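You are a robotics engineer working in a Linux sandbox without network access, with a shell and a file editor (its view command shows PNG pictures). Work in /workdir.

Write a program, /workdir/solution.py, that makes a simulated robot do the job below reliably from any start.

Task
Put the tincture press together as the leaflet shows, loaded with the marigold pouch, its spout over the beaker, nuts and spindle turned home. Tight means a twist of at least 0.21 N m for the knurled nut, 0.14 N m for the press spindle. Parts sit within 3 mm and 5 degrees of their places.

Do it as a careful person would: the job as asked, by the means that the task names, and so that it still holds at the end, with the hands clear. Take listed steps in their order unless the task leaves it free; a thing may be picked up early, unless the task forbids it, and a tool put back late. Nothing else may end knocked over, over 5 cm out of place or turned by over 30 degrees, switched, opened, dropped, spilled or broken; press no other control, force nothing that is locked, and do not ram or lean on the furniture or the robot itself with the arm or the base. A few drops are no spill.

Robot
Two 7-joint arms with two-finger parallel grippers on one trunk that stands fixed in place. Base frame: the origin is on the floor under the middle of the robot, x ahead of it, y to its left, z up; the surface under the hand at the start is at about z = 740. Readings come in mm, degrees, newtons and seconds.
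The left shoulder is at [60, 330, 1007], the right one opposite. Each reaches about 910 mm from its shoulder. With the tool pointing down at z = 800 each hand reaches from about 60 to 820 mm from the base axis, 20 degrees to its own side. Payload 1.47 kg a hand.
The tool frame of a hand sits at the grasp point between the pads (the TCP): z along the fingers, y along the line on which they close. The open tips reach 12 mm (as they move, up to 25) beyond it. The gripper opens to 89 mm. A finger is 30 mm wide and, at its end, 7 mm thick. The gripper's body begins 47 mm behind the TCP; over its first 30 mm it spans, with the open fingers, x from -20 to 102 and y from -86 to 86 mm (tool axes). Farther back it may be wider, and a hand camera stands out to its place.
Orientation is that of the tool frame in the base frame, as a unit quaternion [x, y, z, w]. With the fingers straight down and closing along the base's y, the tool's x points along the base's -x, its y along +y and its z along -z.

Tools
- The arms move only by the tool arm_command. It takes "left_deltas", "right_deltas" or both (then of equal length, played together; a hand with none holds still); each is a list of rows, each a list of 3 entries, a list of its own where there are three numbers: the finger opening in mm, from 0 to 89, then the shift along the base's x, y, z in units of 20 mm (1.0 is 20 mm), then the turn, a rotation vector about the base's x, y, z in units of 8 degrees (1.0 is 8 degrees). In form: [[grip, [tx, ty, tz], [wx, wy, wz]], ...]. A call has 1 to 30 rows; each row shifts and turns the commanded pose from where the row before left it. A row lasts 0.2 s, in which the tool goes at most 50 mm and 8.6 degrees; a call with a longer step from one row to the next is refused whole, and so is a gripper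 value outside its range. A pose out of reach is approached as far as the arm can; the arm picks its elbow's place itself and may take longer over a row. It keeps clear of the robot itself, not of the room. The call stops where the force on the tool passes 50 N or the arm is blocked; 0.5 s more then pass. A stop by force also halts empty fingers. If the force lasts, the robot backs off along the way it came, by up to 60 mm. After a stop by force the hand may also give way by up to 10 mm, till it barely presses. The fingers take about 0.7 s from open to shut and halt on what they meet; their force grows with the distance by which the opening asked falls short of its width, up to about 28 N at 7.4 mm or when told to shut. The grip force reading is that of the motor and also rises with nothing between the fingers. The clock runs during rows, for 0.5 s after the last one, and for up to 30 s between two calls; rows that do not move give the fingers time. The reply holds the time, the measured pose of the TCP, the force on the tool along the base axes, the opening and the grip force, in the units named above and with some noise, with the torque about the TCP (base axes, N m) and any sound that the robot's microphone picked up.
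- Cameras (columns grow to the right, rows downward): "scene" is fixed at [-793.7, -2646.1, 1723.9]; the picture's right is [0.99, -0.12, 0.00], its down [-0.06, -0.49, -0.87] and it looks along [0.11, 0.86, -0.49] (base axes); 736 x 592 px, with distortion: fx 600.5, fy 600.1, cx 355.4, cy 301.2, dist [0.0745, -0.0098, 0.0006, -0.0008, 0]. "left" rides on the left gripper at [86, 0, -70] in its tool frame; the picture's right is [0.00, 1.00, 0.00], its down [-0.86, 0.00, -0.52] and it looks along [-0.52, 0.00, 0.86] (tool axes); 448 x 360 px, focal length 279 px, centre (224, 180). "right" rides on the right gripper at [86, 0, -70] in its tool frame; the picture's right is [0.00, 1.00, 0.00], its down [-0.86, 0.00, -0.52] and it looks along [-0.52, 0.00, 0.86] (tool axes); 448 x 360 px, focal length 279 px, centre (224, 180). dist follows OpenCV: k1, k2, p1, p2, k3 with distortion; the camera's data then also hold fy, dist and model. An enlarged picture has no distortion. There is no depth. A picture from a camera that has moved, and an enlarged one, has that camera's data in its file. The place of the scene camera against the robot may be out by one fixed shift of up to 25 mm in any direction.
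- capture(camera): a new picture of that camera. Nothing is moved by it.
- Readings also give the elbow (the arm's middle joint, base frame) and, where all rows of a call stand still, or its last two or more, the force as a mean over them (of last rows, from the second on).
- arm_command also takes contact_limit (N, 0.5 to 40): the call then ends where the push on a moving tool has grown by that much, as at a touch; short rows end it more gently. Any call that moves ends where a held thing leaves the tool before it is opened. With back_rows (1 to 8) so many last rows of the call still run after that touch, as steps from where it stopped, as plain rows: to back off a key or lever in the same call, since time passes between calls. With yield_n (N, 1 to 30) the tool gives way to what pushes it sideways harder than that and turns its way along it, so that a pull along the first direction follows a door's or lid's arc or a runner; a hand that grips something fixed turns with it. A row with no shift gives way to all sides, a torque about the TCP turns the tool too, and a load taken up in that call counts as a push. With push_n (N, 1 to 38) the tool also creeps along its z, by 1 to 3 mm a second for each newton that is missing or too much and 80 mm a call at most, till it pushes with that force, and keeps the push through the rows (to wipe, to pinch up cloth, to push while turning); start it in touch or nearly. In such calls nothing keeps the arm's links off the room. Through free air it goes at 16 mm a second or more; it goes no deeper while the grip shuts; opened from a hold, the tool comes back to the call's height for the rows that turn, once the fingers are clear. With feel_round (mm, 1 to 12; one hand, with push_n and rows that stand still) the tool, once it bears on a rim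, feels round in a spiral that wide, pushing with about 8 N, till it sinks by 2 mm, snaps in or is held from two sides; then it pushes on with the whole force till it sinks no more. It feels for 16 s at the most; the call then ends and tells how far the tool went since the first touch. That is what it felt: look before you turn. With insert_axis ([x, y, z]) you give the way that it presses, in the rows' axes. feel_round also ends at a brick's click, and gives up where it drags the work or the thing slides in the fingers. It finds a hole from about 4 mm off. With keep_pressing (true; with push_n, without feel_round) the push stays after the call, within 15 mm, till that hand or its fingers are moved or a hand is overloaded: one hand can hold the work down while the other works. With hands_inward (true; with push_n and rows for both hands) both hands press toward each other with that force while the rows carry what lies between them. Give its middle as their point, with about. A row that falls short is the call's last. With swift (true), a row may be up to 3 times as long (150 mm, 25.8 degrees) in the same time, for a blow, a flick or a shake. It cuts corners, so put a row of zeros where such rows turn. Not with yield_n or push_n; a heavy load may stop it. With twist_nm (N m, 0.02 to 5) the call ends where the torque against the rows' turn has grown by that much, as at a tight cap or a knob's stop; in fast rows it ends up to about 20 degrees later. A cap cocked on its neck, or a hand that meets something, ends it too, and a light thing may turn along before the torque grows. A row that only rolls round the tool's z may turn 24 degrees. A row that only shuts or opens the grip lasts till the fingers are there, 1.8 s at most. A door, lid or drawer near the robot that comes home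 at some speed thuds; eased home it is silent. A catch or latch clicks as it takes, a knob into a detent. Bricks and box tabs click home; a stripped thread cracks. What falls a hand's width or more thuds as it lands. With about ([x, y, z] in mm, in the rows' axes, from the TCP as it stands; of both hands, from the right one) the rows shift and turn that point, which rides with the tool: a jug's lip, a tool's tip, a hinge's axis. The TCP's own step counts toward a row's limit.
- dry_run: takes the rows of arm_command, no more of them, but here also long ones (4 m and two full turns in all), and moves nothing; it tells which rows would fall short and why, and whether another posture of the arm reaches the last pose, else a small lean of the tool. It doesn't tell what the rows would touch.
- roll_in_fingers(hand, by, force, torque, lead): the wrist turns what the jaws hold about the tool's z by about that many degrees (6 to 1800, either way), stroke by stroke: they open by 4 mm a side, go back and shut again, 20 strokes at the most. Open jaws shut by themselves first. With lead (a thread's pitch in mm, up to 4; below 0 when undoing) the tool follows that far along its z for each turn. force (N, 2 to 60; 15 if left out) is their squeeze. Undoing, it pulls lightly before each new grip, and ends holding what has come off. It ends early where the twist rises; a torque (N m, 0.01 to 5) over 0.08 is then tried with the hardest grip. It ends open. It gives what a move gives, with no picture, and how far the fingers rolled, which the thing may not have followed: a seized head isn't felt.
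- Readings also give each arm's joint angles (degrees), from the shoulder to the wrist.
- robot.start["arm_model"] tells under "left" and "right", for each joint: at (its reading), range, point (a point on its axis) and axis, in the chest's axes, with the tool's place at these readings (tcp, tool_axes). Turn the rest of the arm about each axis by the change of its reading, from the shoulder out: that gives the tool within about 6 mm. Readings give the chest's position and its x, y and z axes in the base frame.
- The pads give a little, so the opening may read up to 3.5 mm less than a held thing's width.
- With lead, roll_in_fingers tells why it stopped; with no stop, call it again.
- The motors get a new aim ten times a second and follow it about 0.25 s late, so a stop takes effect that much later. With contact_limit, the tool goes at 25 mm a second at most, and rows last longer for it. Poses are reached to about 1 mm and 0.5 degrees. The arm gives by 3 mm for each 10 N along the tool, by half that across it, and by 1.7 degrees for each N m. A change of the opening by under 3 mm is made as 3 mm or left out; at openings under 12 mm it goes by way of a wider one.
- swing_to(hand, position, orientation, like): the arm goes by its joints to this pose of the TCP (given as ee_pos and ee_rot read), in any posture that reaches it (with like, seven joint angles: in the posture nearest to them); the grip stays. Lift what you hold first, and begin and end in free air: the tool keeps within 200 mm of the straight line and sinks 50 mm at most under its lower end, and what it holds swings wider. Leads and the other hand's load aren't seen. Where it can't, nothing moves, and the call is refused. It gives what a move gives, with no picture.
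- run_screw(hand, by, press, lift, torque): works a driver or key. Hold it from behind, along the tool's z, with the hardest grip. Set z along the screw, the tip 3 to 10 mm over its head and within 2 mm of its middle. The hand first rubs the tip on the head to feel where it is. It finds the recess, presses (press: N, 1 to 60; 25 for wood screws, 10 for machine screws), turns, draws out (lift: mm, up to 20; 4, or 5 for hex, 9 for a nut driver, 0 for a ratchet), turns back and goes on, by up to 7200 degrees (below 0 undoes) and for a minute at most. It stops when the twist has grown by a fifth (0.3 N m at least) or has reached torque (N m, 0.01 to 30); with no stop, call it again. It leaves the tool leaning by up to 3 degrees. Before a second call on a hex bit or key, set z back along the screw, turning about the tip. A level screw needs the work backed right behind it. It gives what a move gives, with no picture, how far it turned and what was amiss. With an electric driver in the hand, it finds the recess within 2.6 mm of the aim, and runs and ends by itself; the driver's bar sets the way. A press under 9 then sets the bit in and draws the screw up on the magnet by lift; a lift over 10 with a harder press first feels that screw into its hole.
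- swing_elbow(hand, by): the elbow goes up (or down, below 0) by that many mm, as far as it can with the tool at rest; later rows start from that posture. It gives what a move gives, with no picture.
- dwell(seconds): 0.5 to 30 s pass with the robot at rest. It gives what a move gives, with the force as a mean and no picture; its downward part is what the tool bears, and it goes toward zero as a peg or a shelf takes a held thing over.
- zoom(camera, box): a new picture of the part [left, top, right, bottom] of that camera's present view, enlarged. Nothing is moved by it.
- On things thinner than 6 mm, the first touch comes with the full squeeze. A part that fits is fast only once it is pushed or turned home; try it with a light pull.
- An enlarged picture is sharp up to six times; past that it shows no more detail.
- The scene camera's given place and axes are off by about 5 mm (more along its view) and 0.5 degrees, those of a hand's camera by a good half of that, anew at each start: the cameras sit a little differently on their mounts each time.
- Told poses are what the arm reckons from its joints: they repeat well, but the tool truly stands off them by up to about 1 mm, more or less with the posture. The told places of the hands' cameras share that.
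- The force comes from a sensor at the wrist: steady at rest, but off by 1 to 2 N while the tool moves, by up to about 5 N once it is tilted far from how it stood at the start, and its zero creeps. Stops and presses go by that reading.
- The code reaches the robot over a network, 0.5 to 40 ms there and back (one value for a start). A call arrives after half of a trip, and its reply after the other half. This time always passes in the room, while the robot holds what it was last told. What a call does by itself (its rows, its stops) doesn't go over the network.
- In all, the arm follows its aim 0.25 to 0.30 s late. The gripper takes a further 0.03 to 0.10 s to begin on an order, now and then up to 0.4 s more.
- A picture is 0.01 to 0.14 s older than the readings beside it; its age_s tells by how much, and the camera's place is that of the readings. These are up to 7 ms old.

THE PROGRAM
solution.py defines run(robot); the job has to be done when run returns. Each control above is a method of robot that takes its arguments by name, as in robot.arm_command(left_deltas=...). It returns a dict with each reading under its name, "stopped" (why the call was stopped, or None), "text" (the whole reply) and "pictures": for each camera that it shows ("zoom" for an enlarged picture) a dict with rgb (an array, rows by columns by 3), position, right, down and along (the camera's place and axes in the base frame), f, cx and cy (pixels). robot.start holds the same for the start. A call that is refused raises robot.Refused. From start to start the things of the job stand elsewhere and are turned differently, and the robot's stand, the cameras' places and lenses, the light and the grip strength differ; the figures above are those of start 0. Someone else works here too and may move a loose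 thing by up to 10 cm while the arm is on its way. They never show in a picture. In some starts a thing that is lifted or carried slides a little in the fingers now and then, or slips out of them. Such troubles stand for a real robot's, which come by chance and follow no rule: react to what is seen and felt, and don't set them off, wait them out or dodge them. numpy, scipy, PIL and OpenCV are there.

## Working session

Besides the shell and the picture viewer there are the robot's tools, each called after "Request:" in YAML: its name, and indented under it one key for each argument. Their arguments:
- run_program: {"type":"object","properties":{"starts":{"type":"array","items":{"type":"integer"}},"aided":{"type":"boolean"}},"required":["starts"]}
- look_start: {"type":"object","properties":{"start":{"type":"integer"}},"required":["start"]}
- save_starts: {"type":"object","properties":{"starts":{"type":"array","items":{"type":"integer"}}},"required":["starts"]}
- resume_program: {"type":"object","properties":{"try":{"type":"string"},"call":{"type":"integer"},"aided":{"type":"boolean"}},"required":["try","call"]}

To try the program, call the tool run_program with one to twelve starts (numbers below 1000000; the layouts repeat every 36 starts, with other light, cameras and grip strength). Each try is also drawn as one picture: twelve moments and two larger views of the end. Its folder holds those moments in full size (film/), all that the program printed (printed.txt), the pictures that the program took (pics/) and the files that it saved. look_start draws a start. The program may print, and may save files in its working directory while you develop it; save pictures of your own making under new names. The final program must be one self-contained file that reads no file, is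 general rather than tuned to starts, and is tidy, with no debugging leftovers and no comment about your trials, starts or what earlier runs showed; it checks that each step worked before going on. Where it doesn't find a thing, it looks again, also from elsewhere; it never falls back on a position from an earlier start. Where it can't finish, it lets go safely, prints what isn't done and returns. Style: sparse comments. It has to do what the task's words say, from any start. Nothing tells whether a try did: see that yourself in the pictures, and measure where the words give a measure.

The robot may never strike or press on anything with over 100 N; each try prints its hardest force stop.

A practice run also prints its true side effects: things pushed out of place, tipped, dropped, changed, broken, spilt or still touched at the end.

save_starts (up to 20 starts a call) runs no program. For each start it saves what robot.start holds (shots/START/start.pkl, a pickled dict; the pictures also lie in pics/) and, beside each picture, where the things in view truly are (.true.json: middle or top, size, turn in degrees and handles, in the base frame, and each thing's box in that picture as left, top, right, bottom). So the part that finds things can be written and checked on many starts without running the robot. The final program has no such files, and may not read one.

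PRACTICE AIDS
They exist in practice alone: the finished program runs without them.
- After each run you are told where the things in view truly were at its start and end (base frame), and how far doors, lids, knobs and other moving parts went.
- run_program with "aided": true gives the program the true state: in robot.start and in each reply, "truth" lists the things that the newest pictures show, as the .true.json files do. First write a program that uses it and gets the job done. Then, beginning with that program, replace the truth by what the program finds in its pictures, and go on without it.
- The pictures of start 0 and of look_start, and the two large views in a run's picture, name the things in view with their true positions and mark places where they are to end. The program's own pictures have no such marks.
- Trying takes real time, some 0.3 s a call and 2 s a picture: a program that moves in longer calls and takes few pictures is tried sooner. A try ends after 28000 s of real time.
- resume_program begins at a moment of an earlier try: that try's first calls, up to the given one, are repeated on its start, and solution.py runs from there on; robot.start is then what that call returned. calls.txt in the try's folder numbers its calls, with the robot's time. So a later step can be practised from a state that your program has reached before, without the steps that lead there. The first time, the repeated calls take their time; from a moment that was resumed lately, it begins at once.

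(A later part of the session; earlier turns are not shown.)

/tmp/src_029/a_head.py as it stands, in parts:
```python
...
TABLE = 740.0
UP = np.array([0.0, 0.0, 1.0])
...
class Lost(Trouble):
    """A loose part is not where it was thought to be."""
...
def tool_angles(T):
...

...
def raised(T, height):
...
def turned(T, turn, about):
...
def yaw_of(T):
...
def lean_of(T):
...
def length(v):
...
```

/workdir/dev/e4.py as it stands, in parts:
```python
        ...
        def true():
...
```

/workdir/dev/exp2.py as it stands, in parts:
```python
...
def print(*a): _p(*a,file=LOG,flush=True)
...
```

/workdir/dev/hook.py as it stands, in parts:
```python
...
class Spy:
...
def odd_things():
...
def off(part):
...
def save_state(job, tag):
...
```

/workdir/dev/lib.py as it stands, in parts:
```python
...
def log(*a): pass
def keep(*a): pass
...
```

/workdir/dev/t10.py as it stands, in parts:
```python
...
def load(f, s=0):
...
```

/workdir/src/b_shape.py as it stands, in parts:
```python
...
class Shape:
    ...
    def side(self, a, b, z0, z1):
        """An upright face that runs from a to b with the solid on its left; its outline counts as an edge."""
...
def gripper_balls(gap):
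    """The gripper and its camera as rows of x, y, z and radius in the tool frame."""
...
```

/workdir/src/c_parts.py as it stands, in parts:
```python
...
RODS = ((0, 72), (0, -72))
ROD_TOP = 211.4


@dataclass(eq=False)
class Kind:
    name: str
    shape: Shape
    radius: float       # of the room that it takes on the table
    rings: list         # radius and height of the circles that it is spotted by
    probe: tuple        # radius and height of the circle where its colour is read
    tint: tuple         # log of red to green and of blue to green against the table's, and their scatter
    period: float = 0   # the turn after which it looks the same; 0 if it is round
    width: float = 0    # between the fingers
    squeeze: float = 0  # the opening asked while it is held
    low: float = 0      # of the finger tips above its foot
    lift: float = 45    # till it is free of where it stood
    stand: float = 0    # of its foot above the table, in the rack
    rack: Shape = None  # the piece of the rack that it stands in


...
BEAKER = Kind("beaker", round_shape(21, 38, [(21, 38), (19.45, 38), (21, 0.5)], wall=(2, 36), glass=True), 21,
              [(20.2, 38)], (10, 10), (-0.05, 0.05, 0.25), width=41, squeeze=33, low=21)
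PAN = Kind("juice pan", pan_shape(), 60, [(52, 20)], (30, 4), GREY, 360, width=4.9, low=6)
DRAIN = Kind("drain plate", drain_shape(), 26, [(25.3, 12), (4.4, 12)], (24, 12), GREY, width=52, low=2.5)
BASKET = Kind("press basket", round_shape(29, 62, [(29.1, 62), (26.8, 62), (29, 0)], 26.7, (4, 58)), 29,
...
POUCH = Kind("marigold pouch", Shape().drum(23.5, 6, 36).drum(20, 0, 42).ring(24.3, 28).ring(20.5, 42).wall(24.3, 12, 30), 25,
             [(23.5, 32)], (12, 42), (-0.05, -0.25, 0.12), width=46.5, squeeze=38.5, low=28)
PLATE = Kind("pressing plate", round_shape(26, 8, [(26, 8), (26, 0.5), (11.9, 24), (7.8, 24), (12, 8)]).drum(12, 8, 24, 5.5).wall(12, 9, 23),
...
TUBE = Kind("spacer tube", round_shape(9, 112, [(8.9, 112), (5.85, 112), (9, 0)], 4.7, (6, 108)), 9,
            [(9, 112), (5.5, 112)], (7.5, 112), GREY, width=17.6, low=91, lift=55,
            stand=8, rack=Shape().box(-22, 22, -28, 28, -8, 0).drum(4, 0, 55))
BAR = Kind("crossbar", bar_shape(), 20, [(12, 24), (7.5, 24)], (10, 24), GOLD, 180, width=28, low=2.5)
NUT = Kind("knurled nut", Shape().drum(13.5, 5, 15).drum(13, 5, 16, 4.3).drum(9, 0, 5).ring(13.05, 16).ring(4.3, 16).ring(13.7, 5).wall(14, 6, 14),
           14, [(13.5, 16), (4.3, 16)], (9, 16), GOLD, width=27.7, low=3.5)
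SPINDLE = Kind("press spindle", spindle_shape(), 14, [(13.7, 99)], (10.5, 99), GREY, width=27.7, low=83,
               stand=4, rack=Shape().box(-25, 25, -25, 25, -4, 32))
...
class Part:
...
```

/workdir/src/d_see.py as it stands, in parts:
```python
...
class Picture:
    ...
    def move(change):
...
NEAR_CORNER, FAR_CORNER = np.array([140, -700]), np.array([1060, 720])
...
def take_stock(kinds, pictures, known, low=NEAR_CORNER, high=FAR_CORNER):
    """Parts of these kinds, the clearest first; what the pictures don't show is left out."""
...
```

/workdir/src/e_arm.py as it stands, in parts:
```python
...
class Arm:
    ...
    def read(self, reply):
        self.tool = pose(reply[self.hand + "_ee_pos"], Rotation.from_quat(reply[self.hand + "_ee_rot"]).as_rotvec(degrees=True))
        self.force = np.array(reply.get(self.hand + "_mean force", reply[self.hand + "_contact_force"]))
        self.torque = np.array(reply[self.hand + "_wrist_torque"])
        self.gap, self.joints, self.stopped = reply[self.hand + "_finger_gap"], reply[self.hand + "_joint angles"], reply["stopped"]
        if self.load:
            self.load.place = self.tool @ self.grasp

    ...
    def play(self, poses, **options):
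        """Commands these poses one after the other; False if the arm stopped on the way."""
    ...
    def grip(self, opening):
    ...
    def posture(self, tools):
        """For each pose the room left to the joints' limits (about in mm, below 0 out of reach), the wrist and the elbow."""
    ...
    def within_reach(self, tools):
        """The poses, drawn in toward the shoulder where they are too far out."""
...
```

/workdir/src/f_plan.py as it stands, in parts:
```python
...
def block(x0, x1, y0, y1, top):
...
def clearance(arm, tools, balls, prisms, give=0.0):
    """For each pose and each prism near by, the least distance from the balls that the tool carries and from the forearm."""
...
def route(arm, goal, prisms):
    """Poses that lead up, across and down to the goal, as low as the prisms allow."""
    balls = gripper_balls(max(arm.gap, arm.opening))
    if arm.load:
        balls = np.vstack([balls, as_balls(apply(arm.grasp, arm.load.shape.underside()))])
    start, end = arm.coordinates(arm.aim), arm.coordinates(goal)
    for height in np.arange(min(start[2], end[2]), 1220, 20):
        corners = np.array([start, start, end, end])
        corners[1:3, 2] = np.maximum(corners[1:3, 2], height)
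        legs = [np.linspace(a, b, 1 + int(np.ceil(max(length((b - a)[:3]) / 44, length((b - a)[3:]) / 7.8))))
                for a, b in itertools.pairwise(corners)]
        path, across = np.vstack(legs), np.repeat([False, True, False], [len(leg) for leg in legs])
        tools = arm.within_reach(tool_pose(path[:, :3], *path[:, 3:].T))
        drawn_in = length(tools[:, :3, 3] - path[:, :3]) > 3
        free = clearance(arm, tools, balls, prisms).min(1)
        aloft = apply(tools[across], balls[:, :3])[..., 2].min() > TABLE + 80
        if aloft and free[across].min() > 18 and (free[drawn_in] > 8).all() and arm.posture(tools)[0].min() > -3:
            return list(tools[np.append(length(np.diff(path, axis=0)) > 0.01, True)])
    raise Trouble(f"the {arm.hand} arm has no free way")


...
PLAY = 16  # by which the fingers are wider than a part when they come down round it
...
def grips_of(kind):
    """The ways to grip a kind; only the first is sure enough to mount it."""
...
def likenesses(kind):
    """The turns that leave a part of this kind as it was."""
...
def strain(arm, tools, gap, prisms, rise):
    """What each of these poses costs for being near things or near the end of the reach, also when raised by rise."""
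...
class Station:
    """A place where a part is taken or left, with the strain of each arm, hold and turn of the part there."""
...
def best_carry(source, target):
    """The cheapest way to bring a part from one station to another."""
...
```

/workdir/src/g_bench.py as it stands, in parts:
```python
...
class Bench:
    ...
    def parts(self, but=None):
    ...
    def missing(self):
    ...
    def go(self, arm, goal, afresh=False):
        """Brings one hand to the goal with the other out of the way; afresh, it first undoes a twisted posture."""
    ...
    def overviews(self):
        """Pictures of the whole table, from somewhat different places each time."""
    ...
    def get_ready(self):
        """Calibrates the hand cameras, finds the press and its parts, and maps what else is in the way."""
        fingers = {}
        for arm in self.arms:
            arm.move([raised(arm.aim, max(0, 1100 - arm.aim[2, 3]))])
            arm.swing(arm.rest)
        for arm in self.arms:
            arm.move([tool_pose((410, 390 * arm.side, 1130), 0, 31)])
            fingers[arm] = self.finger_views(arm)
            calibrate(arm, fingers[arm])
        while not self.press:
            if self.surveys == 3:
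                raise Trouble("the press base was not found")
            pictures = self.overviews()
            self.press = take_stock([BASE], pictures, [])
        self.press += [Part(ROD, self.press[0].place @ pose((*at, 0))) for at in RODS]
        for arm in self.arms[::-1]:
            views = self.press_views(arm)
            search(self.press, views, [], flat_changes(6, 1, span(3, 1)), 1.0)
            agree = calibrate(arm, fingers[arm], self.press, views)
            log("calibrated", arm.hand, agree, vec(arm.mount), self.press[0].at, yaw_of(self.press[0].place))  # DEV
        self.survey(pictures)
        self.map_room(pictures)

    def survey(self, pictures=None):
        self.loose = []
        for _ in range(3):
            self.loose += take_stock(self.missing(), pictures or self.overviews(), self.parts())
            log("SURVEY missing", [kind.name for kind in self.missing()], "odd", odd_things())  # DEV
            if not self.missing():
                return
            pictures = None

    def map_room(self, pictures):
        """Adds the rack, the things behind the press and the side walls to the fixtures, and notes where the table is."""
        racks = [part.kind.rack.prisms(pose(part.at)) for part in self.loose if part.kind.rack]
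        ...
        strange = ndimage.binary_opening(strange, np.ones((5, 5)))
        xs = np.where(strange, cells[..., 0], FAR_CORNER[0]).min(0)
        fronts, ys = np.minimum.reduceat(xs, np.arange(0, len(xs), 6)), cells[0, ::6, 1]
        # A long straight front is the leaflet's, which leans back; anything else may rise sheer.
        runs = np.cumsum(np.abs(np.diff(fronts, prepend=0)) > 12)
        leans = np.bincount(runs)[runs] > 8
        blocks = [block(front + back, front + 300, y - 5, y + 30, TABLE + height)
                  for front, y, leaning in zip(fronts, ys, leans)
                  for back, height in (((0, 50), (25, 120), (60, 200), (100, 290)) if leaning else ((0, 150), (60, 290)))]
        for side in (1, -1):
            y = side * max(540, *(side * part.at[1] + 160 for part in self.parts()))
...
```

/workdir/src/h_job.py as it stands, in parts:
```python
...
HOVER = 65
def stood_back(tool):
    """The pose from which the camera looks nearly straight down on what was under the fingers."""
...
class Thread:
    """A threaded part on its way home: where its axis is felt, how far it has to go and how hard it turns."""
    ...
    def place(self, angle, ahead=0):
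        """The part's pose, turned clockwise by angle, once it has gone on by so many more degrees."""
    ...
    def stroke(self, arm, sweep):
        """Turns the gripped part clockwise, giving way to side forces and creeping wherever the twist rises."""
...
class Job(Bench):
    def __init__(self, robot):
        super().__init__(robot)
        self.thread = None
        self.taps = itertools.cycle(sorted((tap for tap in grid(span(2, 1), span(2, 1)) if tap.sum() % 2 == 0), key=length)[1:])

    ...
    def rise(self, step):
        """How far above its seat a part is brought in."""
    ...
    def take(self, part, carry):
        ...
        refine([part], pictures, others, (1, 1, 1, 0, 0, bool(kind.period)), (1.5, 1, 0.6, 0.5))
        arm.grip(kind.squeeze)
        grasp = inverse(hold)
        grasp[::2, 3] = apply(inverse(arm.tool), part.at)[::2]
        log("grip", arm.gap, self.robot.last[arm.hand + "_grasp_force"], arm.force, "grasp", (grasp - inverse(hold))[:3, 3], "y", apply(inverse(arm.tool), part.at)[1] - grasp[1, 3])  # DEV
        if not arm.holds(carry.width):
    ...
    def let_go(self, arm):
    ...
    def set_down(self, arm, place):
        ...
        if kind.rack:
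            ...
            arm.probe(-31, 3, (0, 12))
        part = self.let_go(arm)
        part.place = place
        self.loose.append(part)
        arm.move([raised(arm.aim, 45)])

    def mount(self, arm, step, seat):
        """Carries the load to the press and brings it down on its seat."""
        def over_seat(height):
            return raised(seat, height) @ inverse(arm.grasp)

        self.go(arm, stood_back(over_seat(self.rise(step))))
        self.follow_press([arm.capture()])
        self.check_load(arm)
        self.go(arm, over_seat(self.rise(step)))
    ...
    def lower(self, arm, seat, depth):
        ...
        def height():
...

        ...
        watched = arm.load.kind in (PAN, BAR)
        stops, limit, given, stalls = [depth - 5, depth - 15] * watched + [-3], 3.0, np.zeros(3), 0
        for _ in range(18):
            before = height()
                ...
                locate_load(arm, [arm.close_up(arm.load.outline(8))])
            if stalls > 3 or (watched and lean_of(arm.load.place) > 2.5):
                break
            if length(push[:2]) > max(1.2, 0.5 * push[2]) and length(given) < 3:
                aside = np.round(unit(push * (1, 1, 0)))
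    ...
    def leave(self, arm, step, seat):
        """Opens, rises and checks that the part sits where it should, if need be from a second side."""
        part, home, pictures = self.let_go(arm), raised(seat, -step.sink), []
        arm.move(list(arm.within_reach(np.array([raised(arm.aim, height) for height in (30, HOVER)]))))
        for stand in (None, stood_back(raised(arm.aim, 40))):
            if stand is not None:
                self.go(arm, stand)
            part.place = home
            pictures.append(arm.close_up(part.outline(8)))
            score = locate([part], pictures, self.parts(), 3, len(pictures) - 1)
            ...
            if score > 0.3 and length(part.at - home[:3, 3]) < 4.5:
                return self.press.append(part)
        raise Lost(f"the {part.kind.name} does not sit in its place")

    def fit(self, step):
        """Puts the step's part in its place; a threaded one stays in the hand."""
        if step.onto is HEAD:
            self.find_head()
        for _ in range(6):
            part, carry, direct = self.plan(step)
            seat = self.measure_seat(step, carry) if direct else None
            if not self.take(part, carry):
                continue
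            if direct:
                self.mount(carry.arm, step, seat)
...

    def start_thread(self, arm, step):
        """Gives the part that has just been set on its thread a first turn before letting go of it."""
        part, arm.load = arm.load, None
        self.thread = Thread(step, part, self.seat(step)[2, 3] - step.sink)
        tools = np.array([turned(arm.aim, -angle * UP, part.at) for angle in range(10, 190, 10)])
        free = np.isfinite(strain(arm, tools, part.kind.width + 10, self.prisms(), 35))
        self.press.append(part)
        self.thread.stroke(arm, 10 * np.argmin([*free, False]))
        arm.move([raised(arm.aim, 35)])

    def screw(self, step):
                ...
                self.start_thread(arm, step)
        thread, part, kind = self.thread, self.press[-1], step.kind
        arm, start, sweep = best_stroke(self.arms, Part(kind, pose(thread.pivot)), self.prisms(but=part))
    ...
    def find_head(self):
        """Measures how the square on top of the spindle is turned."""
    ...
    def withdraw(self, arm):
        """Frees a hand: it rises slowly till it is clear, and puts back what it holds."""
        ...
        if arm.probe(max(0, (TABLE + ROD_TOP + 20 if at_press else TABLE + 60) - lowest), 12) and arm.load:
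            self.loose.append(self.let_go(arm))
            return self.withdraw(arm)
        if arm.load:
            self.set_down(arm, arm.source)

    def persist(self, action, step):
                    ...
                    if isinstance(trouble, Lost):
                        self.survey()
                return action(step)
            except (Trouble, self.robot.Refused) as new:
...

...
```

```bash
cd /workdir && grep -h " grip " runs/036*/log.txt | awk '$5>44 && $5<49' | cut -c1-80; python - <<'E'
s=open('src/h_job.py').read()
s=s.replace("""        arm.grip(kind.squeeze)
""","""        arm.grip(carry.width - kind.squeeze)
        if arm.effort < 10:
            arm.grip(arm.opening - 3)
""")
s=s.replace('self.robot.last[arm.hand + "_grasp_force"]','arm.effort')
s=s.replace("""        stops, limit, given, stalls = [depth - 5, depth - 15] * watched + [-3], 3.0, np.zeros(3), 0
""","""        stops, limit, given, levelled, stalls = [depth - 5, depth - 15] * watched + [-3], 3.0, np.zeros(3), 0, 0
""")
s=s.replace("""            if stalls > 3 or (watched and lean_of(arm.load.place) > 2.5):
                break
            if length(push[:2])""","""            lean, guided = lean_of(arm.load.place) * watched, height() < depth - 12
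            if stalls > 3 or levelled + lean > (11 if guided else 2.5):
                break
            if guided and lean > 1.5:
                levelled += lean
                log("  level", lean)  # DEV
                arm.play([turned(arm.aim, np.degrees(np.cross(arm.load.place[:3, 2], UP)), arm.load.at)] * 3, contact_limit=5)
            elif length(push[:2])""")
open('src/h_job.py','w').write(s)
s=open('src/e_arm.py').read()
s=s.replace("""        self.gap, self.joints, self.stopped = reply[self.hand + "_finger_gap"], reply[self.hand + "_joint angles"], reply["stopped"]
""","""        self.gap, self.effort = reply[self.hand + "_finger_gap"], reply[self.hand + "_grasp_force"]
        self.joints, self.stopped = reply[self.hand + "_joint angles"], reply["stopped"]
""")
open('src/e_arm.py','w').write(s)
s=open('src/c_parts.py').read()
s=s.replace("ROD_TOP = 211.4\n","ROD_TOP = 211.4\nFULLY = 89\n")
s=s.replace("    squeeze: float = 0  # the opening asked while it is held\n","    squeeze: float = 3.2  # by which the opening asked falls short of that\n")
s=s.replace("width=41, squeeze=33, low=21","width=41.3, low=21")
s=s.replace("width=4.9, low=6","width=4.9, squeeze=FULLY, low=6")
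s=s.replace("width=52, low=2.5","width=51.3, low=2.5")
s=s.replace("squeeze=38.5","squeeze=8")
s=s.replace("width=17.6, low=91","width=17.6, squeeze=FULLY, low=91")
s=s.replace("width=28, low=2.5","width=28, squeeze=4.5, low=2.5")
s=s.replace("width=27.7, low=83","width=27.7, squeeze=FULLY, low=83")
open('src/c_parts.py','w').write(s)
E
cd dev && python t10.py; grep -i leaflet -A12 ../shots/11/pics/*scene*.true.json | head -40; W=200 ./L.sh 036_start119 880 1000 | tail
```

```text
[355 387s rt419] grip 47.2 22.9 [-0.59  0.28  0.72] grasp [-0.17  0.    0.44] y 
[528 549s rt619] grip 46.8 22.7 [-0.24  0.1   0.07] grasp [-0.44  0.    0.3 ] y 
[477 444s rt454] grip 46.4 16.8 [-0.21 -0.32  0.57] grasp [-0.3   0.    0.28] y 
[283 287s rt312] grip 46.8 19.7 [-0.36  0.55  0.61] grasp [0.13 0.   0.03] y 0.1
[490 533s rt637] grip 46.9 27.1 [-0.17  0.09  1.24] grasp [-0.37  0.    0.39] y 
[[1210.  -327.5  150.    17.5  890. ]
 [1240.  -327.5  120.    17.5 1030. ]
 [1210.  -297.5  150.    17.5  890. ]
 [1240.  -297.5  120.    17.5 1030. ]
 [1210.  -267.5  150.    17.5  890. ]
 [1240.  -267.5  120.    17.5 1030. ]
 [1210.  -237.5  150.    17.5  890. ]
 [1240.  -237.5  120.    17.5 1030. ]
 [ 995.  -207.5  150.    17.5  790. ]
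 [1007.5 -207.5  137.5   17.5  860. ]
 [1025.  -207.5  120.    17.5  940. ]
 [1045.  -207.5  100.    17.5 1030. ]
 [ 985.  -177.5  150.    17.5  790. ]
 [ 997.5 -177.5  137.5   17.5  860. ]
 [1015.  -177.5  120.    17.5  940. ]
 [1035.  -177.5  100.    17.5 1030. ]
 [ 985.  -147.5  150.    17.5  790. ]
 [ 997.5 -147.5  137.5   17.5  860. ]
 [1015.  -147.5  120.    17.5  940. ]
 [1035.  -147.5  100.    17.5 1030. ]]
[(995, -688, 890), (970, -658, 890), (970, -628, 890), (970, -598, 890), (980, -568, 890), (955, -538, 890), (950, -508, 890), (955, -478, 890), (1060, -448, 890), (1060, -418, 890), (1060, -388, 890), (1060, -358, 890), (1060, -328, 890), (1060, -298, 890), (1060, -268, 890), (1060, -238, 890), (845, -208, 790), (835, -178, 790), (835, -148, 790), (840, -118, 790), (840, -88, 790), (845, -58, 790), (850, -28, 790), (850, 2, 790), (855, 32, 790), (855, 62, 790), (860, 92, 790), (865, 122, 790), (865, 152, 790), (870, 182, 790), (875, 212, 790), (880, 242, 790), (1060, 272, 890), (1060, 302, 890), (1060, 332, 890), (1060, 362, 890), (950, 392, 890), (950, 422, 890), (950, 452, 890), (970, 482, 890), (1060, 512, 890), (1060, 542, 890), (720, 572, 890), (720, 602, 890), (720, 632, 890), (720, 662, 890), (720, 692, 890), (720, 722, 890)]
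[904 1049s] PLAN knurled nut direct inf left 27.7 [0. -20. 0.] [0.15 -20. 0.] [879.04 -250.33 740.] [659.15 -151.99 939.12]
[904 1049s] TROUBLE Trouble('no arm can bring the knurled nut to its place') [array([340. , 409.8, 1129.6]), array([655.8, -15.2, 997.5])] [([658.0, -8.0, 939.0], 0), ([878.0, -250.0, 748.0], 0)]
[906 1053s] PLAN knurled nut direct inf left 27.7 [0. -20. 0.] [0.15 -20. 0.] [879.04 -250.33 740.] [659.15 -151.99 939.12]
[906 1053s] TROUBLE Trouble('no arm can bring the knurled nut to its place') [array([340. , 409.8, 1129.6]), array([655.8, -15.2, 997.5])] [([658.0, -8.0, 939.0], 0), ([878.0, -250.0, 748.0], 0)]
[908 1057s] PLAN knurled nut direct inf left 27.7 [0. -20. 0.] [0.15 -20. 0.] [879.04 -250.33 740.] [659.15 -151.99 939.12]
[908 1057s] TROUBLE Trouble('no arm can bring the knurled nut to its place') [array([340. , 409.8, 1129.6]), array([655.8, -15.2, 997.5])] [([658.0, -8.0, 939.0], 0), ([878.0, -250.0, 748.0], 0)]
[910 1061s] PLAN knurled nut direct inf left 27.7 [0. -20. 0.] [0.15 -20. 0.] [879.04 -250.33 740.] [659.15 -151.99 939.12]
[910 1061s] TROUBLE Trouble('no arm can bring the knurled nut to its place') [array([340. , 409.8, 1129.6]), array([655.8, -15.2, 997.5])] [([658.0, -8.0, 939.0], 0), ([878.0, -250.0, 748.0], 0)]
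[910 1061s] FAIL Traceback (most recent call last):
[910 1061s] done 351 MB 57.19 s cpu
```

```bash
cd /workdir/dev && cat > t16.py <<'E'
from t10 import *
job=load('/workdir/runs/036_start119/state_10_*')
for p in job.loose: print(p.kind.name,p.at)
nut=[p for p in job.loose if p.kind is NUT][0]; g=grips_of(NUT)[0]; arm=job.arms[1]
prisms=job.prisms(but=nut)
for h in g.holds:
    tools=nut.place@likenesses(NUT)@h
    room=np.minimum(arm.posture(tools)[0],arm.posture(raised(tools,45))[0])
    ok=room>0
    if ok.any():
        c=clearance(arm,tools[ok],gripper_balls(g.width+PLAY),prisms,4).min(1)
        print(tool_angles(h).round(),[(int(round(yaw_of(t))),int(r),round(float(x),1)) for t,r,x in zip(tools[ok],room[ok],c)])
E
python t16.py; python - <<'E'
import json,glob
for f in sorted(glob.glob('/workdir/shots/11/pics/*.true.json'))[:3]:
    d=json.load(open(f)); d=d if isinstance(d,list) else d.get('things',d)
    for t in d:
        if 'leaf' in str(t.get('name')): print(t)
E
ls ../runs/036_start119 ../runs/036_start119/pics | head -30
```

```text
knurled nut [ 879.04 -250.33  740.  ]
press spindle [ 688.71 -380.46  744.  ]
handwheel [ 490.2  -352.88  740.  ]
[ 0. 30.  0.] [(0, 13, -9.8), (10, 13, -9.8), (20, 9, -9.4), (30, 2, -14.8), (-20, 1, -14.0), (-10, 9, -12.1)]
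[ 0. 36.  0.] [(0, 3, -11.0), (10, 2, -11.0), (20, 16, -9.6), (30, 16, -5.7), (40, 4, -6.9), (-30, 3, -16.4), (-20, 15, -14.0), (-10, 18, -11.0)]
[ 0. 42.  0.] [(30, 21, -3.0), (40, 14, 0.0), (-30, 12, -14.0), (-20, 23, -13.1)]
../runs/036_start119:
calls.txt
film
film.png
k001_109_frame.pkl
k002_112_seat.pkl
k003_112_seat.pkl
k004_118_hover.pkl
k005_121_low.pkl
k006_124_load.pkl
k007_127_frame.pkl
k008_128_load.pkl
k009_133_load.pkl
k010_139_left.pkl
k011_153_frame.pkl
k012_157_seat.pkl
k013_157_seat.pkl
k014_157_seat.pkl
k015_157_seat.pkl
k016_157_seat.pkl
k017_157_seat.pkl
k018_163_hover.pkl
k019_166_low.pkl
k020_243_frame.pkl
k021_247_seat.pkl
k022_247_seat.pkl
k023_247_seat.pkl
k024_247_seat.pkl
k025_247_seat.pkl
k026_247_seat.pkl
```

View /workdir/runs/036_start119/film.png

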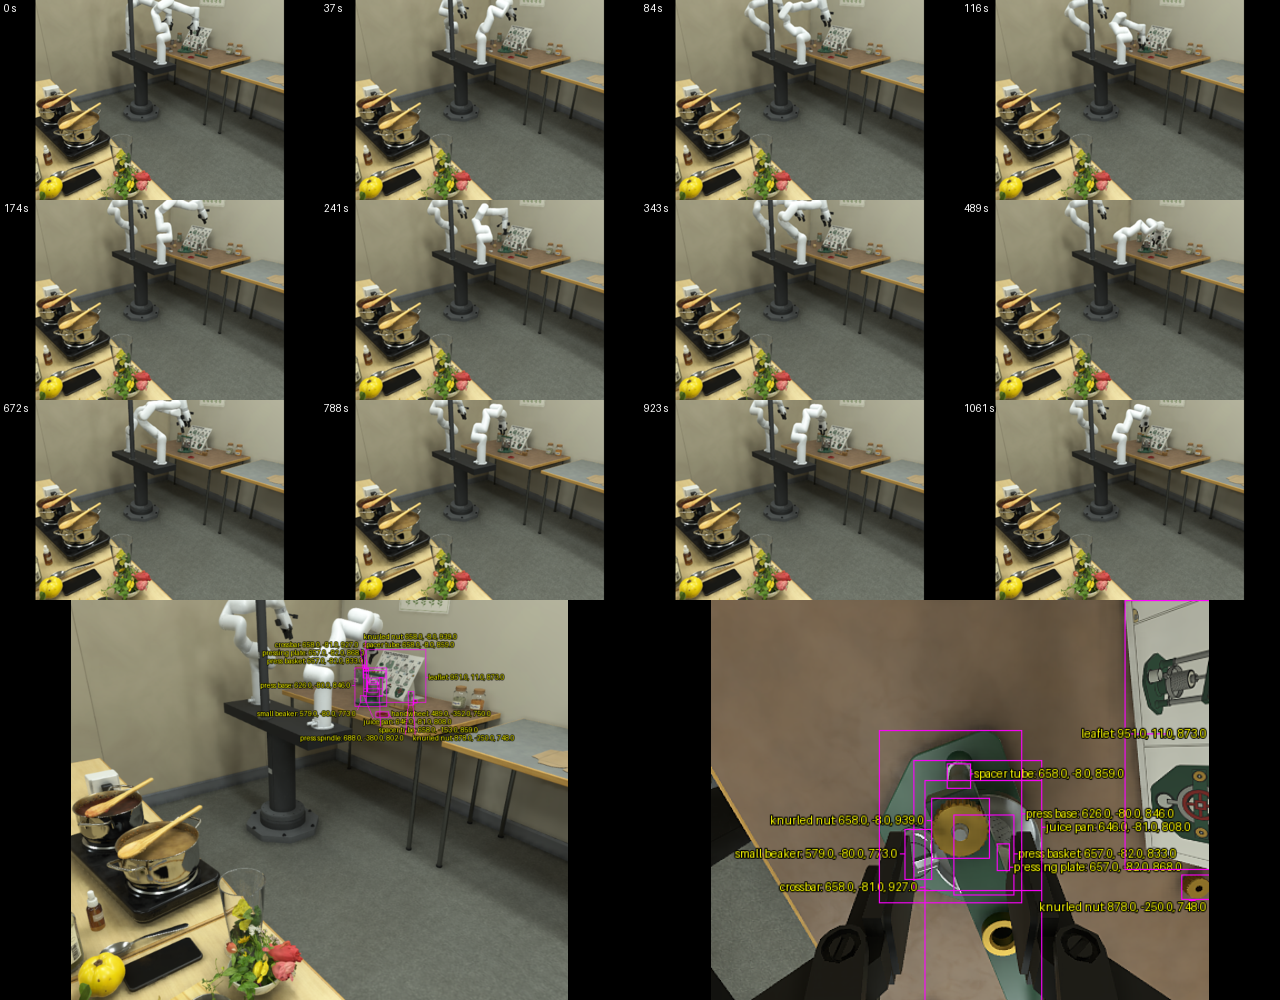

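```bash
cd /workdir && ls shots/11 shots/11/pics; python - <<'E'
import json,glob
for f in sorted(glob.glob('/workdir/shots/11/**/*.true.json',recursive=True))[:3]:
    d=json.load(open(f)); print(f, type(d), str(d)[:1500])
E
cat dev/lay.py dev/t5.py
```

```text
shots/11:
pics
start.pkl

shots/11/pics:
000_left.json
000_left.png
000_left.true.json
000_right.json
000_right.png
000_right.true.json
000_scene.json
000_scene.png
000_scene.true.json
/workdir/shots/11/pics/000_left.true.json <class 'dict'> {'time_s': 0.0, 'things': [{'name': 'small beaker', 'centre': [755.0, -285.0, 759.0], 'size': [42.0, 42.0, 38.0], 'yaw': -120.0, 'tilt': 0, 'foot_top_z': [740.0, 778.0]}, {'name': 'juice pan', 'centre': [518.0, 147.0, 750.0], 'size': [168.0, 125.0, 20.0], 'yaw': -176.0, 'tilt': 0, 'foot_top_z': [740.0, 760.0], 'box': [255, 115, 334, 207]}, {'name': 'drain plate', 'centre': [486.0, 18.0, 746.0], 'size': [52.0, 52.0, 12.0], 'yaw': 158.0, 'tilt': 0, 'foot_top_z': [740.0, 752.0], 'box': [198, 130, 231, 164]}, {'name': 'press basket', 'centre': [782.0, 345.0, 771.0], 'size': [58.0, 58.0, 62.0], 'yaw': 57.0, 'tilt': 0, 'foot_top_z': [740.0, 802.0], 'box': [375, 264, 399, 297]}, {'name': 'marigold pouch', 'centre': [675.0, 164.0, 761.0], 'size': [50.0, 48.0, 42.0], 'yaw': -159.0, 'tilt': 0, 'foot_top_z': [740.0, 782.0], 'box': [280, 228, 309, 260]}, {'name': 'pressing plate', 'centre': [767.0, -127.0, 752.0], 'size': [52.0, 52.0, 24.0], 'yaw': 114.0, 'tilt': 0, 'foot_top_z': [740.0, 764.0], 'box': [134, 260, 160, 282]}, {'name': 'spacer tube', 'centre': [688.0, -255.0, 804.0], 'size': [18.0, 18.0, 112.0], 'yaw': -90.0, 'tilt': 0, 'foot_top_z': [748.0, 860.0], 'box': [36, 240, 75, 294]}, {'name': 'spacer tube', 'centre': [688.0, -310.0, 804.0], 'size': [18.0, 18.0, 112.0], 'yaw': -90.0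, 'tilt': 0, 'foot_top_z': [748.0, 860.0], 'box': [1, 240, 51, 297]}, {'name': 'crossbar', 'centre': [615.0, -392.0, 752.0], 'size': [176.0, 28.0, 24.0], 'yaw': 94.0, 'tilt': 0, 'foot_top_z': [740.0, 76
/workdir/shots/11/pics/000_right.true.json <class 'dict'> {'time_s': 0.0, 'things': [{'name': 'small beaker', 'centre': [755.0, -285.0, 759.0], 'size': [42.0, 42.0, 38.0], 'yaw': -120.0, 'tilt': 0, 'foot_top_z': [740.0, 778.0], 'box': [256, 252, 273, 284]}, {'name': 'juice pan', 'centre': [518.0, 147.0, 750.0], 'size': [168.0, 125.0, 20.0], 'yaw': -176.0, 'tilt': 0, 'foot_top_z': [740.0, 760.0]}, {'name': 'drain plate', 'centre': [486.0, 18.0, 746.0], 'size': [52.0, 52.0, 12.0], 'yaw': 158.0, 'tilt': 0, 'foot_top_z': [740.0, 752.0]}, {'name': 'press basket', 'centre': [782.0, 345.0, 771.0], 'size': [58.0, 58.0, 62.0], 'yaw': 57.0, 'tilt': 0, 'foot_top_z': [740.0, 802.0]}, {'name': 'marigold pouch', 'centre': [675.0, 164.0, 761.0], 'size': [50.0, 48.0, 42.0], 'yaw': -159.0, 'tilt': 0, 'foot_top_z': [740.0, 782.0]}, {'name': 'pressing plate', 'centre': [767.0, -127.0, 752.0], 'size': [52.0, 52.0, 24.0], 'yaw': 114.0, 'tilt': 0, 'foot_top_z': [740.0, 764.0], 'box': [328, 258, 334, 272]}, {'name': 'spacer tube', 'centre': [688.0, -255.0, 804.0], 'size': [18.0, 18.0, 112.0], 'yaw': -90.0, 'tilt': 0, 'foot_top_z': [748.0, 860.0], 'box': [274, 232, 299, 294]}, {'name': 'spacer tube', 'centre': [688.0, -310.0, 804.0], 'size': [18.0, 18.0, 112.0], 'yaw': -90.0, 'tilt': 0, 'foot_top_z': [748.0, 860.0], 'box': [243, 232, 260, 294]}, {'name': 'crossbar', 'centre': [615.0, -392.0, 752.0], 'size': [176.0, 28.0, 24.0], 'yaw': 94.0, 'tilt': 0, 'foot_top_z': [740.0, 764.0], 'box': [143, 189, 254, 215]}, {'name': 'handwheel', 'centre': [489.0, -352.0
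/workdir/shots/11/pics/000_scene.true.json <class 'dict'> {'time_s': 0.0, 'things': [{'name': 'small beaker', 'centre': [755.0, -285.0, 759.0], 'size': [42.0, 42.0, 38.0], 'yaw': -120.0, 'tilt': 0, 'foot_top_z': [740.0, 778.0], 'box': [620, 189, 633, 196]}, {'name': 'juice pan', 'centre': [518.0, 147.0, 750.0], 'size': [168.0, 125.0, 20.0], 'yaw': -176.0, 'tilt': 0, 'foot_top_z': [740.0, 760.0], 'box': [492, 177, 528, 186]}, {'name': 'drain plate', 'centre': [486.0, 18.0, 746.0], 'size': [52.0, 52.0, 12.0], 'yaw': 158.0, 'tilt': 0, 'foot_top_z': [740.0, 752.0], 'box': [512, 186, 525, 191]}, {'name': 'press basket', 'centre': [782.0, 345.0, 771.0], 'size': [58.0, 58.0, 62.0], 'yaw': 57.0, 'tilt': 0, 'foot_top_z': [740.0, 802.0], 'box': [531, 157, 546, 172]}, {'name': 'marigold pouch', 'centre': [675.0, 164.0, 761.0], 'size': [50.0, 48.0, 42.0], 'yaw': -159.0, 'tilt': 0, 'foot_top_z': [740.0, 782.0], 'box': [534, 170, 547, 181]}, {'name': 'pressing plate', 'centre': [767.0, -127.0, 752.0], 'size': [52.0, 52.0, 24.0], 'yaw': 114.0, 'tilt': 0, 'foot_top_z': [740.0, 764.0], 'box': [594, 185, 604, 193]}, {'name': 'spacer tube', 'centre': [688.0, -255.0, 804.0], 'size': [18.0, 18.0, 112.0], 'yaw': -90.0, 'tilt': 0, 'foot_top_z': [748.0, 860.0], 'box': [603, 168, 611, 198]}, {'name': 'spacer tube', 'centre': [688.0, -310.0, 804.0], 'size': [18.0, 18.0, 112.0], 'yaw': -90.0, 'tilt': 0, 'foot_top_z': [748.0, 860.0], 'box': [612, 170, 621, 202]}, {'name': 'crossbar', 'centre': [615.0, -392.0, 752.0], 'size': [176.0, 28.0, 24.0], 'yaw': 94.0, '
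import json,pickle,numpy as np
def layout(s):
    out=[]
    for c in ('scene','left','right'):
        for x in json.load(open(f'/workdir/shots/{s}/pics/000_{c}.true.json'))['things']:
            if not any(o['name']==x['name'] and o['centre']==x['centre'] for o in out): out.append(x)
    return out
if __name__=='__main__':
    import collections
    A=collections.defaultdict(list)
    for s in range(36):
        L=layout(s)
        sp=[x for x in L if x['name']=='press spindle'][0]['centre']
        ax=np.array([sp[0]-38,sp[1]+300])
        line=f'{s:2d} ax {ax} '
        for x in L:
            A[x['name']].append(list(x['centre'][:2])+list(np.array(x['centre'][:2])-ax)+[np.hypot(x['centre'][0]-60,x['centre'][1]-330),np.hypot(x['centre'][0]-60,x['centre'][1]+330),x['yaw']])
            if x['name'] not in('spacer tube','press spindle'): line+=f"{x['name'].split()[-1][:4] if 'plate' not in x['name'] else x['name'][:5]}({x['centre'][0]:.0f},{x['centre'][1]:.0f}) "
            if x['name']=='leaflet': line+=str(x['yaw'])+str(x['size'])
        print(line)
    for k,v in A.items():
        v=np.array(v); print(k,len(v),v.min(0).round(),v.max(0).round(), np.minimum(v[:,4],v[:,5]).max().round())
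from lib import *
from lay import layout
import types,time
K={s.kind.name:s.kind for s in LEAFLET}; K['small beaker']=BEAKER
def truth_parts(s):
    out=[]
    for t in layout(s%36):
        k=K.get(t['name'])
        if not k: continue
        at=np.array([*t['centre'][:2],t['foot_top_z'][0]]); yaw=t['yaw']*bool(k.period)
        if k is PAN: yaw+=90; at=at+10.3*heading(yaw)
        if k is BAR: yaw+=90
        out.append(Part(k,pose(at,yaw*UP)))
        if k is SPINDLE: base=Part(BASE,pose((at[0]-30,at[1]+300,740)))
    return base,out
S=pickle.load(open(glob.glob('/workdir/runs/029_start78/state_0_*')[0],'rb'))
def make(s):
    job=Job(types.SimpleNamespace(start=pickle.load(open(f'/workdir/shots/{s%36}/start.pkl','rb'))))
    base,job.loose=truth_parts(s); job.press=[base]+[Part(ROD,base.place@pose((*at,0))) for at in RODS]
    d=base.at[:2]-(558,-30); job.fixtures=S['fixtures'].copy(); job.fixtures[1:,:2]+=d; job.free_table=S['free_table'].copy(); job.free_table[:,:2]+=d
    for i,side in ((-2,1),(-1,-1)): job.fixtures[i,1]=side*(50+max(540,*(side*p.at[1]+160 for p in job.parts())))
    job.fixtures[1:6]=np.vstack([p.kind.rack.prisms(pose(p.at)) for p in job.loose if p.kind.rack])
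    for a in job.arms: a.aim=a.rest
    return job
def hop(job,arm,goal):
    arm.aim=route(arm,goal,job.prisms())[-1]
if __name__=='__main__':
  for s in range(int(sys.argv[1]),int(sys.argv[2])):
    job=make(s); line=f'{s:2d} {job.press[0].at[:2].astype(int)} '; t0=time.process_time(); cost=[0]
    log=lambda *a: cost.__setitem__(0,a[3]) if a[0]=='PLAN' else None
    for st in LEAFLET:
        k=st.kind
        if st.onto is HEAD: job.press.append(Part(HEAD,raised(job.press[-1].place,99)@spin(20)))
        try:
            for _ in range(3):
                part,c,direct=job.plan(st); arm=c.arm; arm.gap=arm.opening=c.width+PLAY
                if cost[0]>60 or not direct: line+=f"{k.name.split()[-1][:4]} {arm.hand[0]}{tool_angles(c.hold)[1]:.0f} w{c.width}:{cost[0]:.0f}{'' if direct else ' RELAY'+str(c.target[:2,3].astype(int))} "
                for a in job.arms: a.aim=a.rest
                if direct:
                    over=raised(c.target,job.rise(st))@c.hold; g=job.guides(st)
                    for stand in ([stood_back(over)] if len(g)==1 else [stood_back(pose((r.at-over[:3,3])*(1,1,0))@over) for r in g]): hop(job,arm,stand)
                    hop(job,arm,raised(c.target,st.depth+25)@c.hold)
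                hop(job,arm,raised(c.source@c.hold,HOVER))
                job.loose.remove(part); arm.load,arm.grasp=part,inverse(c.hold); arm.gap=arm.opening=c.width; arm.aim=raised(c.source@c.hold,k.lift)
                if direct: hop(job,arm,stood_back(over)); hop(job,arm,over)
                else: hop(job,arm,raised(c.target,k.lift)@c.hold)
                arm.load=None; part.place=raised(c.target,-st.sink*direct); (job.press if direct else job.loose).append(part)
                if direct: break
            if st.pitch:
                a,start,sweep=best_stroke(job.arms,part,job.prisms(but=part))
                if sweep<100: line+=f'sweep {k.name[-3:]} {a.hand[0]}{sweep} '
                a.aim=a.rest; hop(job,a,raised(start,35+st.sink))
        except Trouble as e:
            line+=f'!!! {k.name}: {e} '
            for a in job.arms: a.load=None
            job.press.append(Part(k,raised(job.seat(st),-st.sink)))
    print(line,f'{time.process_time()-t0:.0f}s',flush=True)
```

```bash
cd /workdir && python - <<'E'
def sub(f,a,b):
    s=open(f).read(); assert s.count(a)==1,(f,a,s.count(a)); open(f,'w').write(s.replace(a,b))
G='src/g_bench.py'; H='src/h_job.py'
sub(G,"""        xs = np.where(strange, cells[..., 0], FAR_CORNER[0]).min(0)
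        fronts, ys = np.minimum.reduceat(xs, np.arange(0, len(xs), 6)), cells[0, ::6, 1]
""","""        fronts = ndimage.grey_opening(np.where(strange, cells[..., 0], FAR_CORNER[0]).min(0), 11)
""")
sub(G,"""        leans = np.bincount(runs)[runs] > 8
        blocks = [block(front + back, front + 300, y - 5, y + 30, TABLE + height)
                  for front, y, leaning in zip(fronts, ys, leans)
                  for back, height in (((0, 50), (25, 120), (60, 200), (100, 290)) if leaning else ((0, 150), (60, 290)))]
""","""        leans, blocks = np.bincount(runs)[runs] > 50, []
        for (_, leaning), columns in itertools.groupby(range(len(fronts)), lambda k: (fronts[k] // 15, leans[k])):
            columns = list(columns)
            front, ys = fronts[columns].min(), cells[0, columns, 1]
            steps = ((0, 50), (25, 120), (60, 200), (100, 290)) if leaning else ((0, 150), (60, 290))
            blocks += [block(front + back, front + 300, ys[0] - 5, ys[-1] + 5, TABLE + height) for back, height in steps]
""")
sub(G,"""        self.survey(pictures)
        self.map_room(pictures)

    def survey(self, pictures=None):
        self.loose = []
        for _ in range(3):
            self.loose += take_stock(self.missing(), pictures or self.overviews(), self.parts())
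            log("SURVEY missing", [kind.name for kind in self.missing()], "odd", odd_things())  # DEV
            if not self.missing():
                return
            pictures = None
""","""        self.survey(pictures)
        self.map_room(pictures)

    def survey(self, pictures):
        \"\"\"Finds the loose parts anew; for those that these pictures don't show, it looks from elsewhere.\"\"\"
        self.loose = []
        for again in range(3):
            if self.missing():
                pictures = self.overviews() if again else pictures
                self.loose += take_stock(self.missing(), pictures, self.parts())
                log("SURVEY missing", [kind.name for kind in self.missing()], "odd", odd_things()); [keep(p, "survey", self.parts()) for p in pictures]  # DEV
""")
sub(H,"self.survey()\n","self.survey(self.overviews())\n")
sub(H,'''        """Opens, rises and checks that the part sits where it should, if need be from a second side."""
        part, home, pictures = self.let_go(arm), raised(seat, -step.sink), []
        arm.move(list(arm.within_reach(np.array([raised(arm.aim, height) for height in (30, HOVER)]))))
        for stand in (None, stood_back(raised(arm.aim, 40))):
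            if stand is not None:
                self.go(arm, stand)
            part.place = home
''','''        self.let_go(arm)
        arm.move(list(arm.within_reach(np.array([raised(arm.aim, height) for height in (30, HOVER)]))))
        if not self.confirm(arm, step.kind, raised(seat, -step.sink)):
            raise Lost(f"the {step.kind.name} does not sit in its place")

    def confirm(self, arm, kind, home):
        """Counts a part as mounted if the hand over its home, or else a little aside, sees it there."""
        pictures = []
        for aside in (False, True):
            if aside:
                self.go(arm, stood_back(raised(arm.aim, 40)))
            part = Part(kind, home)
''')
sub(H,'''                return self.press.append(part)
        raise Lost(f"the {part.kind.name} does not sit in its place")
''','''                self.press.append(part)
                return True
        return False

    def found_seated(self, step):
        """Looks whether a part that is nowhere on the table has got to its seat after all."""
        seat = self.seat(step)
        station = Station(self.arms, step.kind, grips_of(step.kind)[0], seat, self.prisms(), 9, self.rise(step))
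        carry = best_carry(station, station)
        self.go(carry.arm, raised(carry.target @ carry.hold, HOVER), afresh=True)
        carry.arm.grip(carry.width + PLAY)
        return self.confirm(carry.arm, step.kind, seat if step.pitch else raised(seat, -step.sink))
''')
sub(H,'''            self.find_head()
        for _ in range(6):
''','''            self.find_head()
        if step.kind in self.missing() and self.found_seated(step):
            return None
        for _ in range(6):
''')
sub(H,'''    def start_thread(self, arm, step):
        """Gives the part that has just been set on its thread a first turn before letting go of it."""
        part, arm.load = arm.load, None
        self.thread = Thread(step, part, self.seat(step)[2, 3] - step.sink)
        tools = np.array([turned(arm.aim, -angle * UP, part.at) for angle in range(10, 190, 10)])
        free = np.isfinite(strain(arm, tools, part.kind.width + 10, self.prisms(), 35))
        self.press.append(part)
        self.thread.stroke(arm, 10 * np.argmin([*free, False]))
        arm.move([raised(arm.aim, 35)])
''','''    def thread_of(self, step):
        if step not in self.threads:
            self.threads[step] = Thread(step, self.press[-1], self.seat(step)[2, 3] - step.sink)
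        return self.threads[step]

    def start_thread(self, arm, step):
        """Gives the part that has just been set on its thread a first turn before letting go of it."""
        part, arm.load = arm.load, None
        tools = np.array([turned(arm.aim, -angle * UP, part.at) for angle in range(10, 190, 10)])
        free = np.isfinite(strain(arm, tools, part.kind.width + 10, self.prisms(), 35))
        self.press.append(part)
        arm.grip(0)
        self.thread_of(step).stroke(arm, 10 * np.argmin([*free, False]))
        arm.move([raised(arm.aim, 35)])
''')
sub(H,"thread, part, kind = self.thread, self.press[-1], step.kind","thread, part, kind = self.thread_of(step), self.press[-1], step.kind")
sub(H,"        self.thread = None\n","        self.threads = {}\n")
sub(H,'''            self.loose.append(self.let_go(arm))
            return self.withdraw(arm)
''','''            self.loose.append(self.let_go(arm))
            self.withdraw(arm)
            raise Lost(f"the {self.loose[-1].kind.name} was let go where it stuck")
''')
sub('src/f_plan.py',"min() > TABLE + 80","min() > TABLE + (80 if arm.load else 135)")
E
cat > dev/e8.py <<'E'
import traceback
def run(robot):
    job = Job(Spy(robot))
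    try:
        job.get_ready(); save_state(job, 0)
        for p in job.loose: log('LOOSE', p.kind.name, off(p))
    except Exception:
        log('FAIL', traceback.format_exc())
E
dev/build.sh dev/e8.py; df -h /workdir | tail -1; du -sh runs
```

```text
1758 solution.py
/dev/vda        252G  5.3G   76G   7% /
3.6G	runs
```

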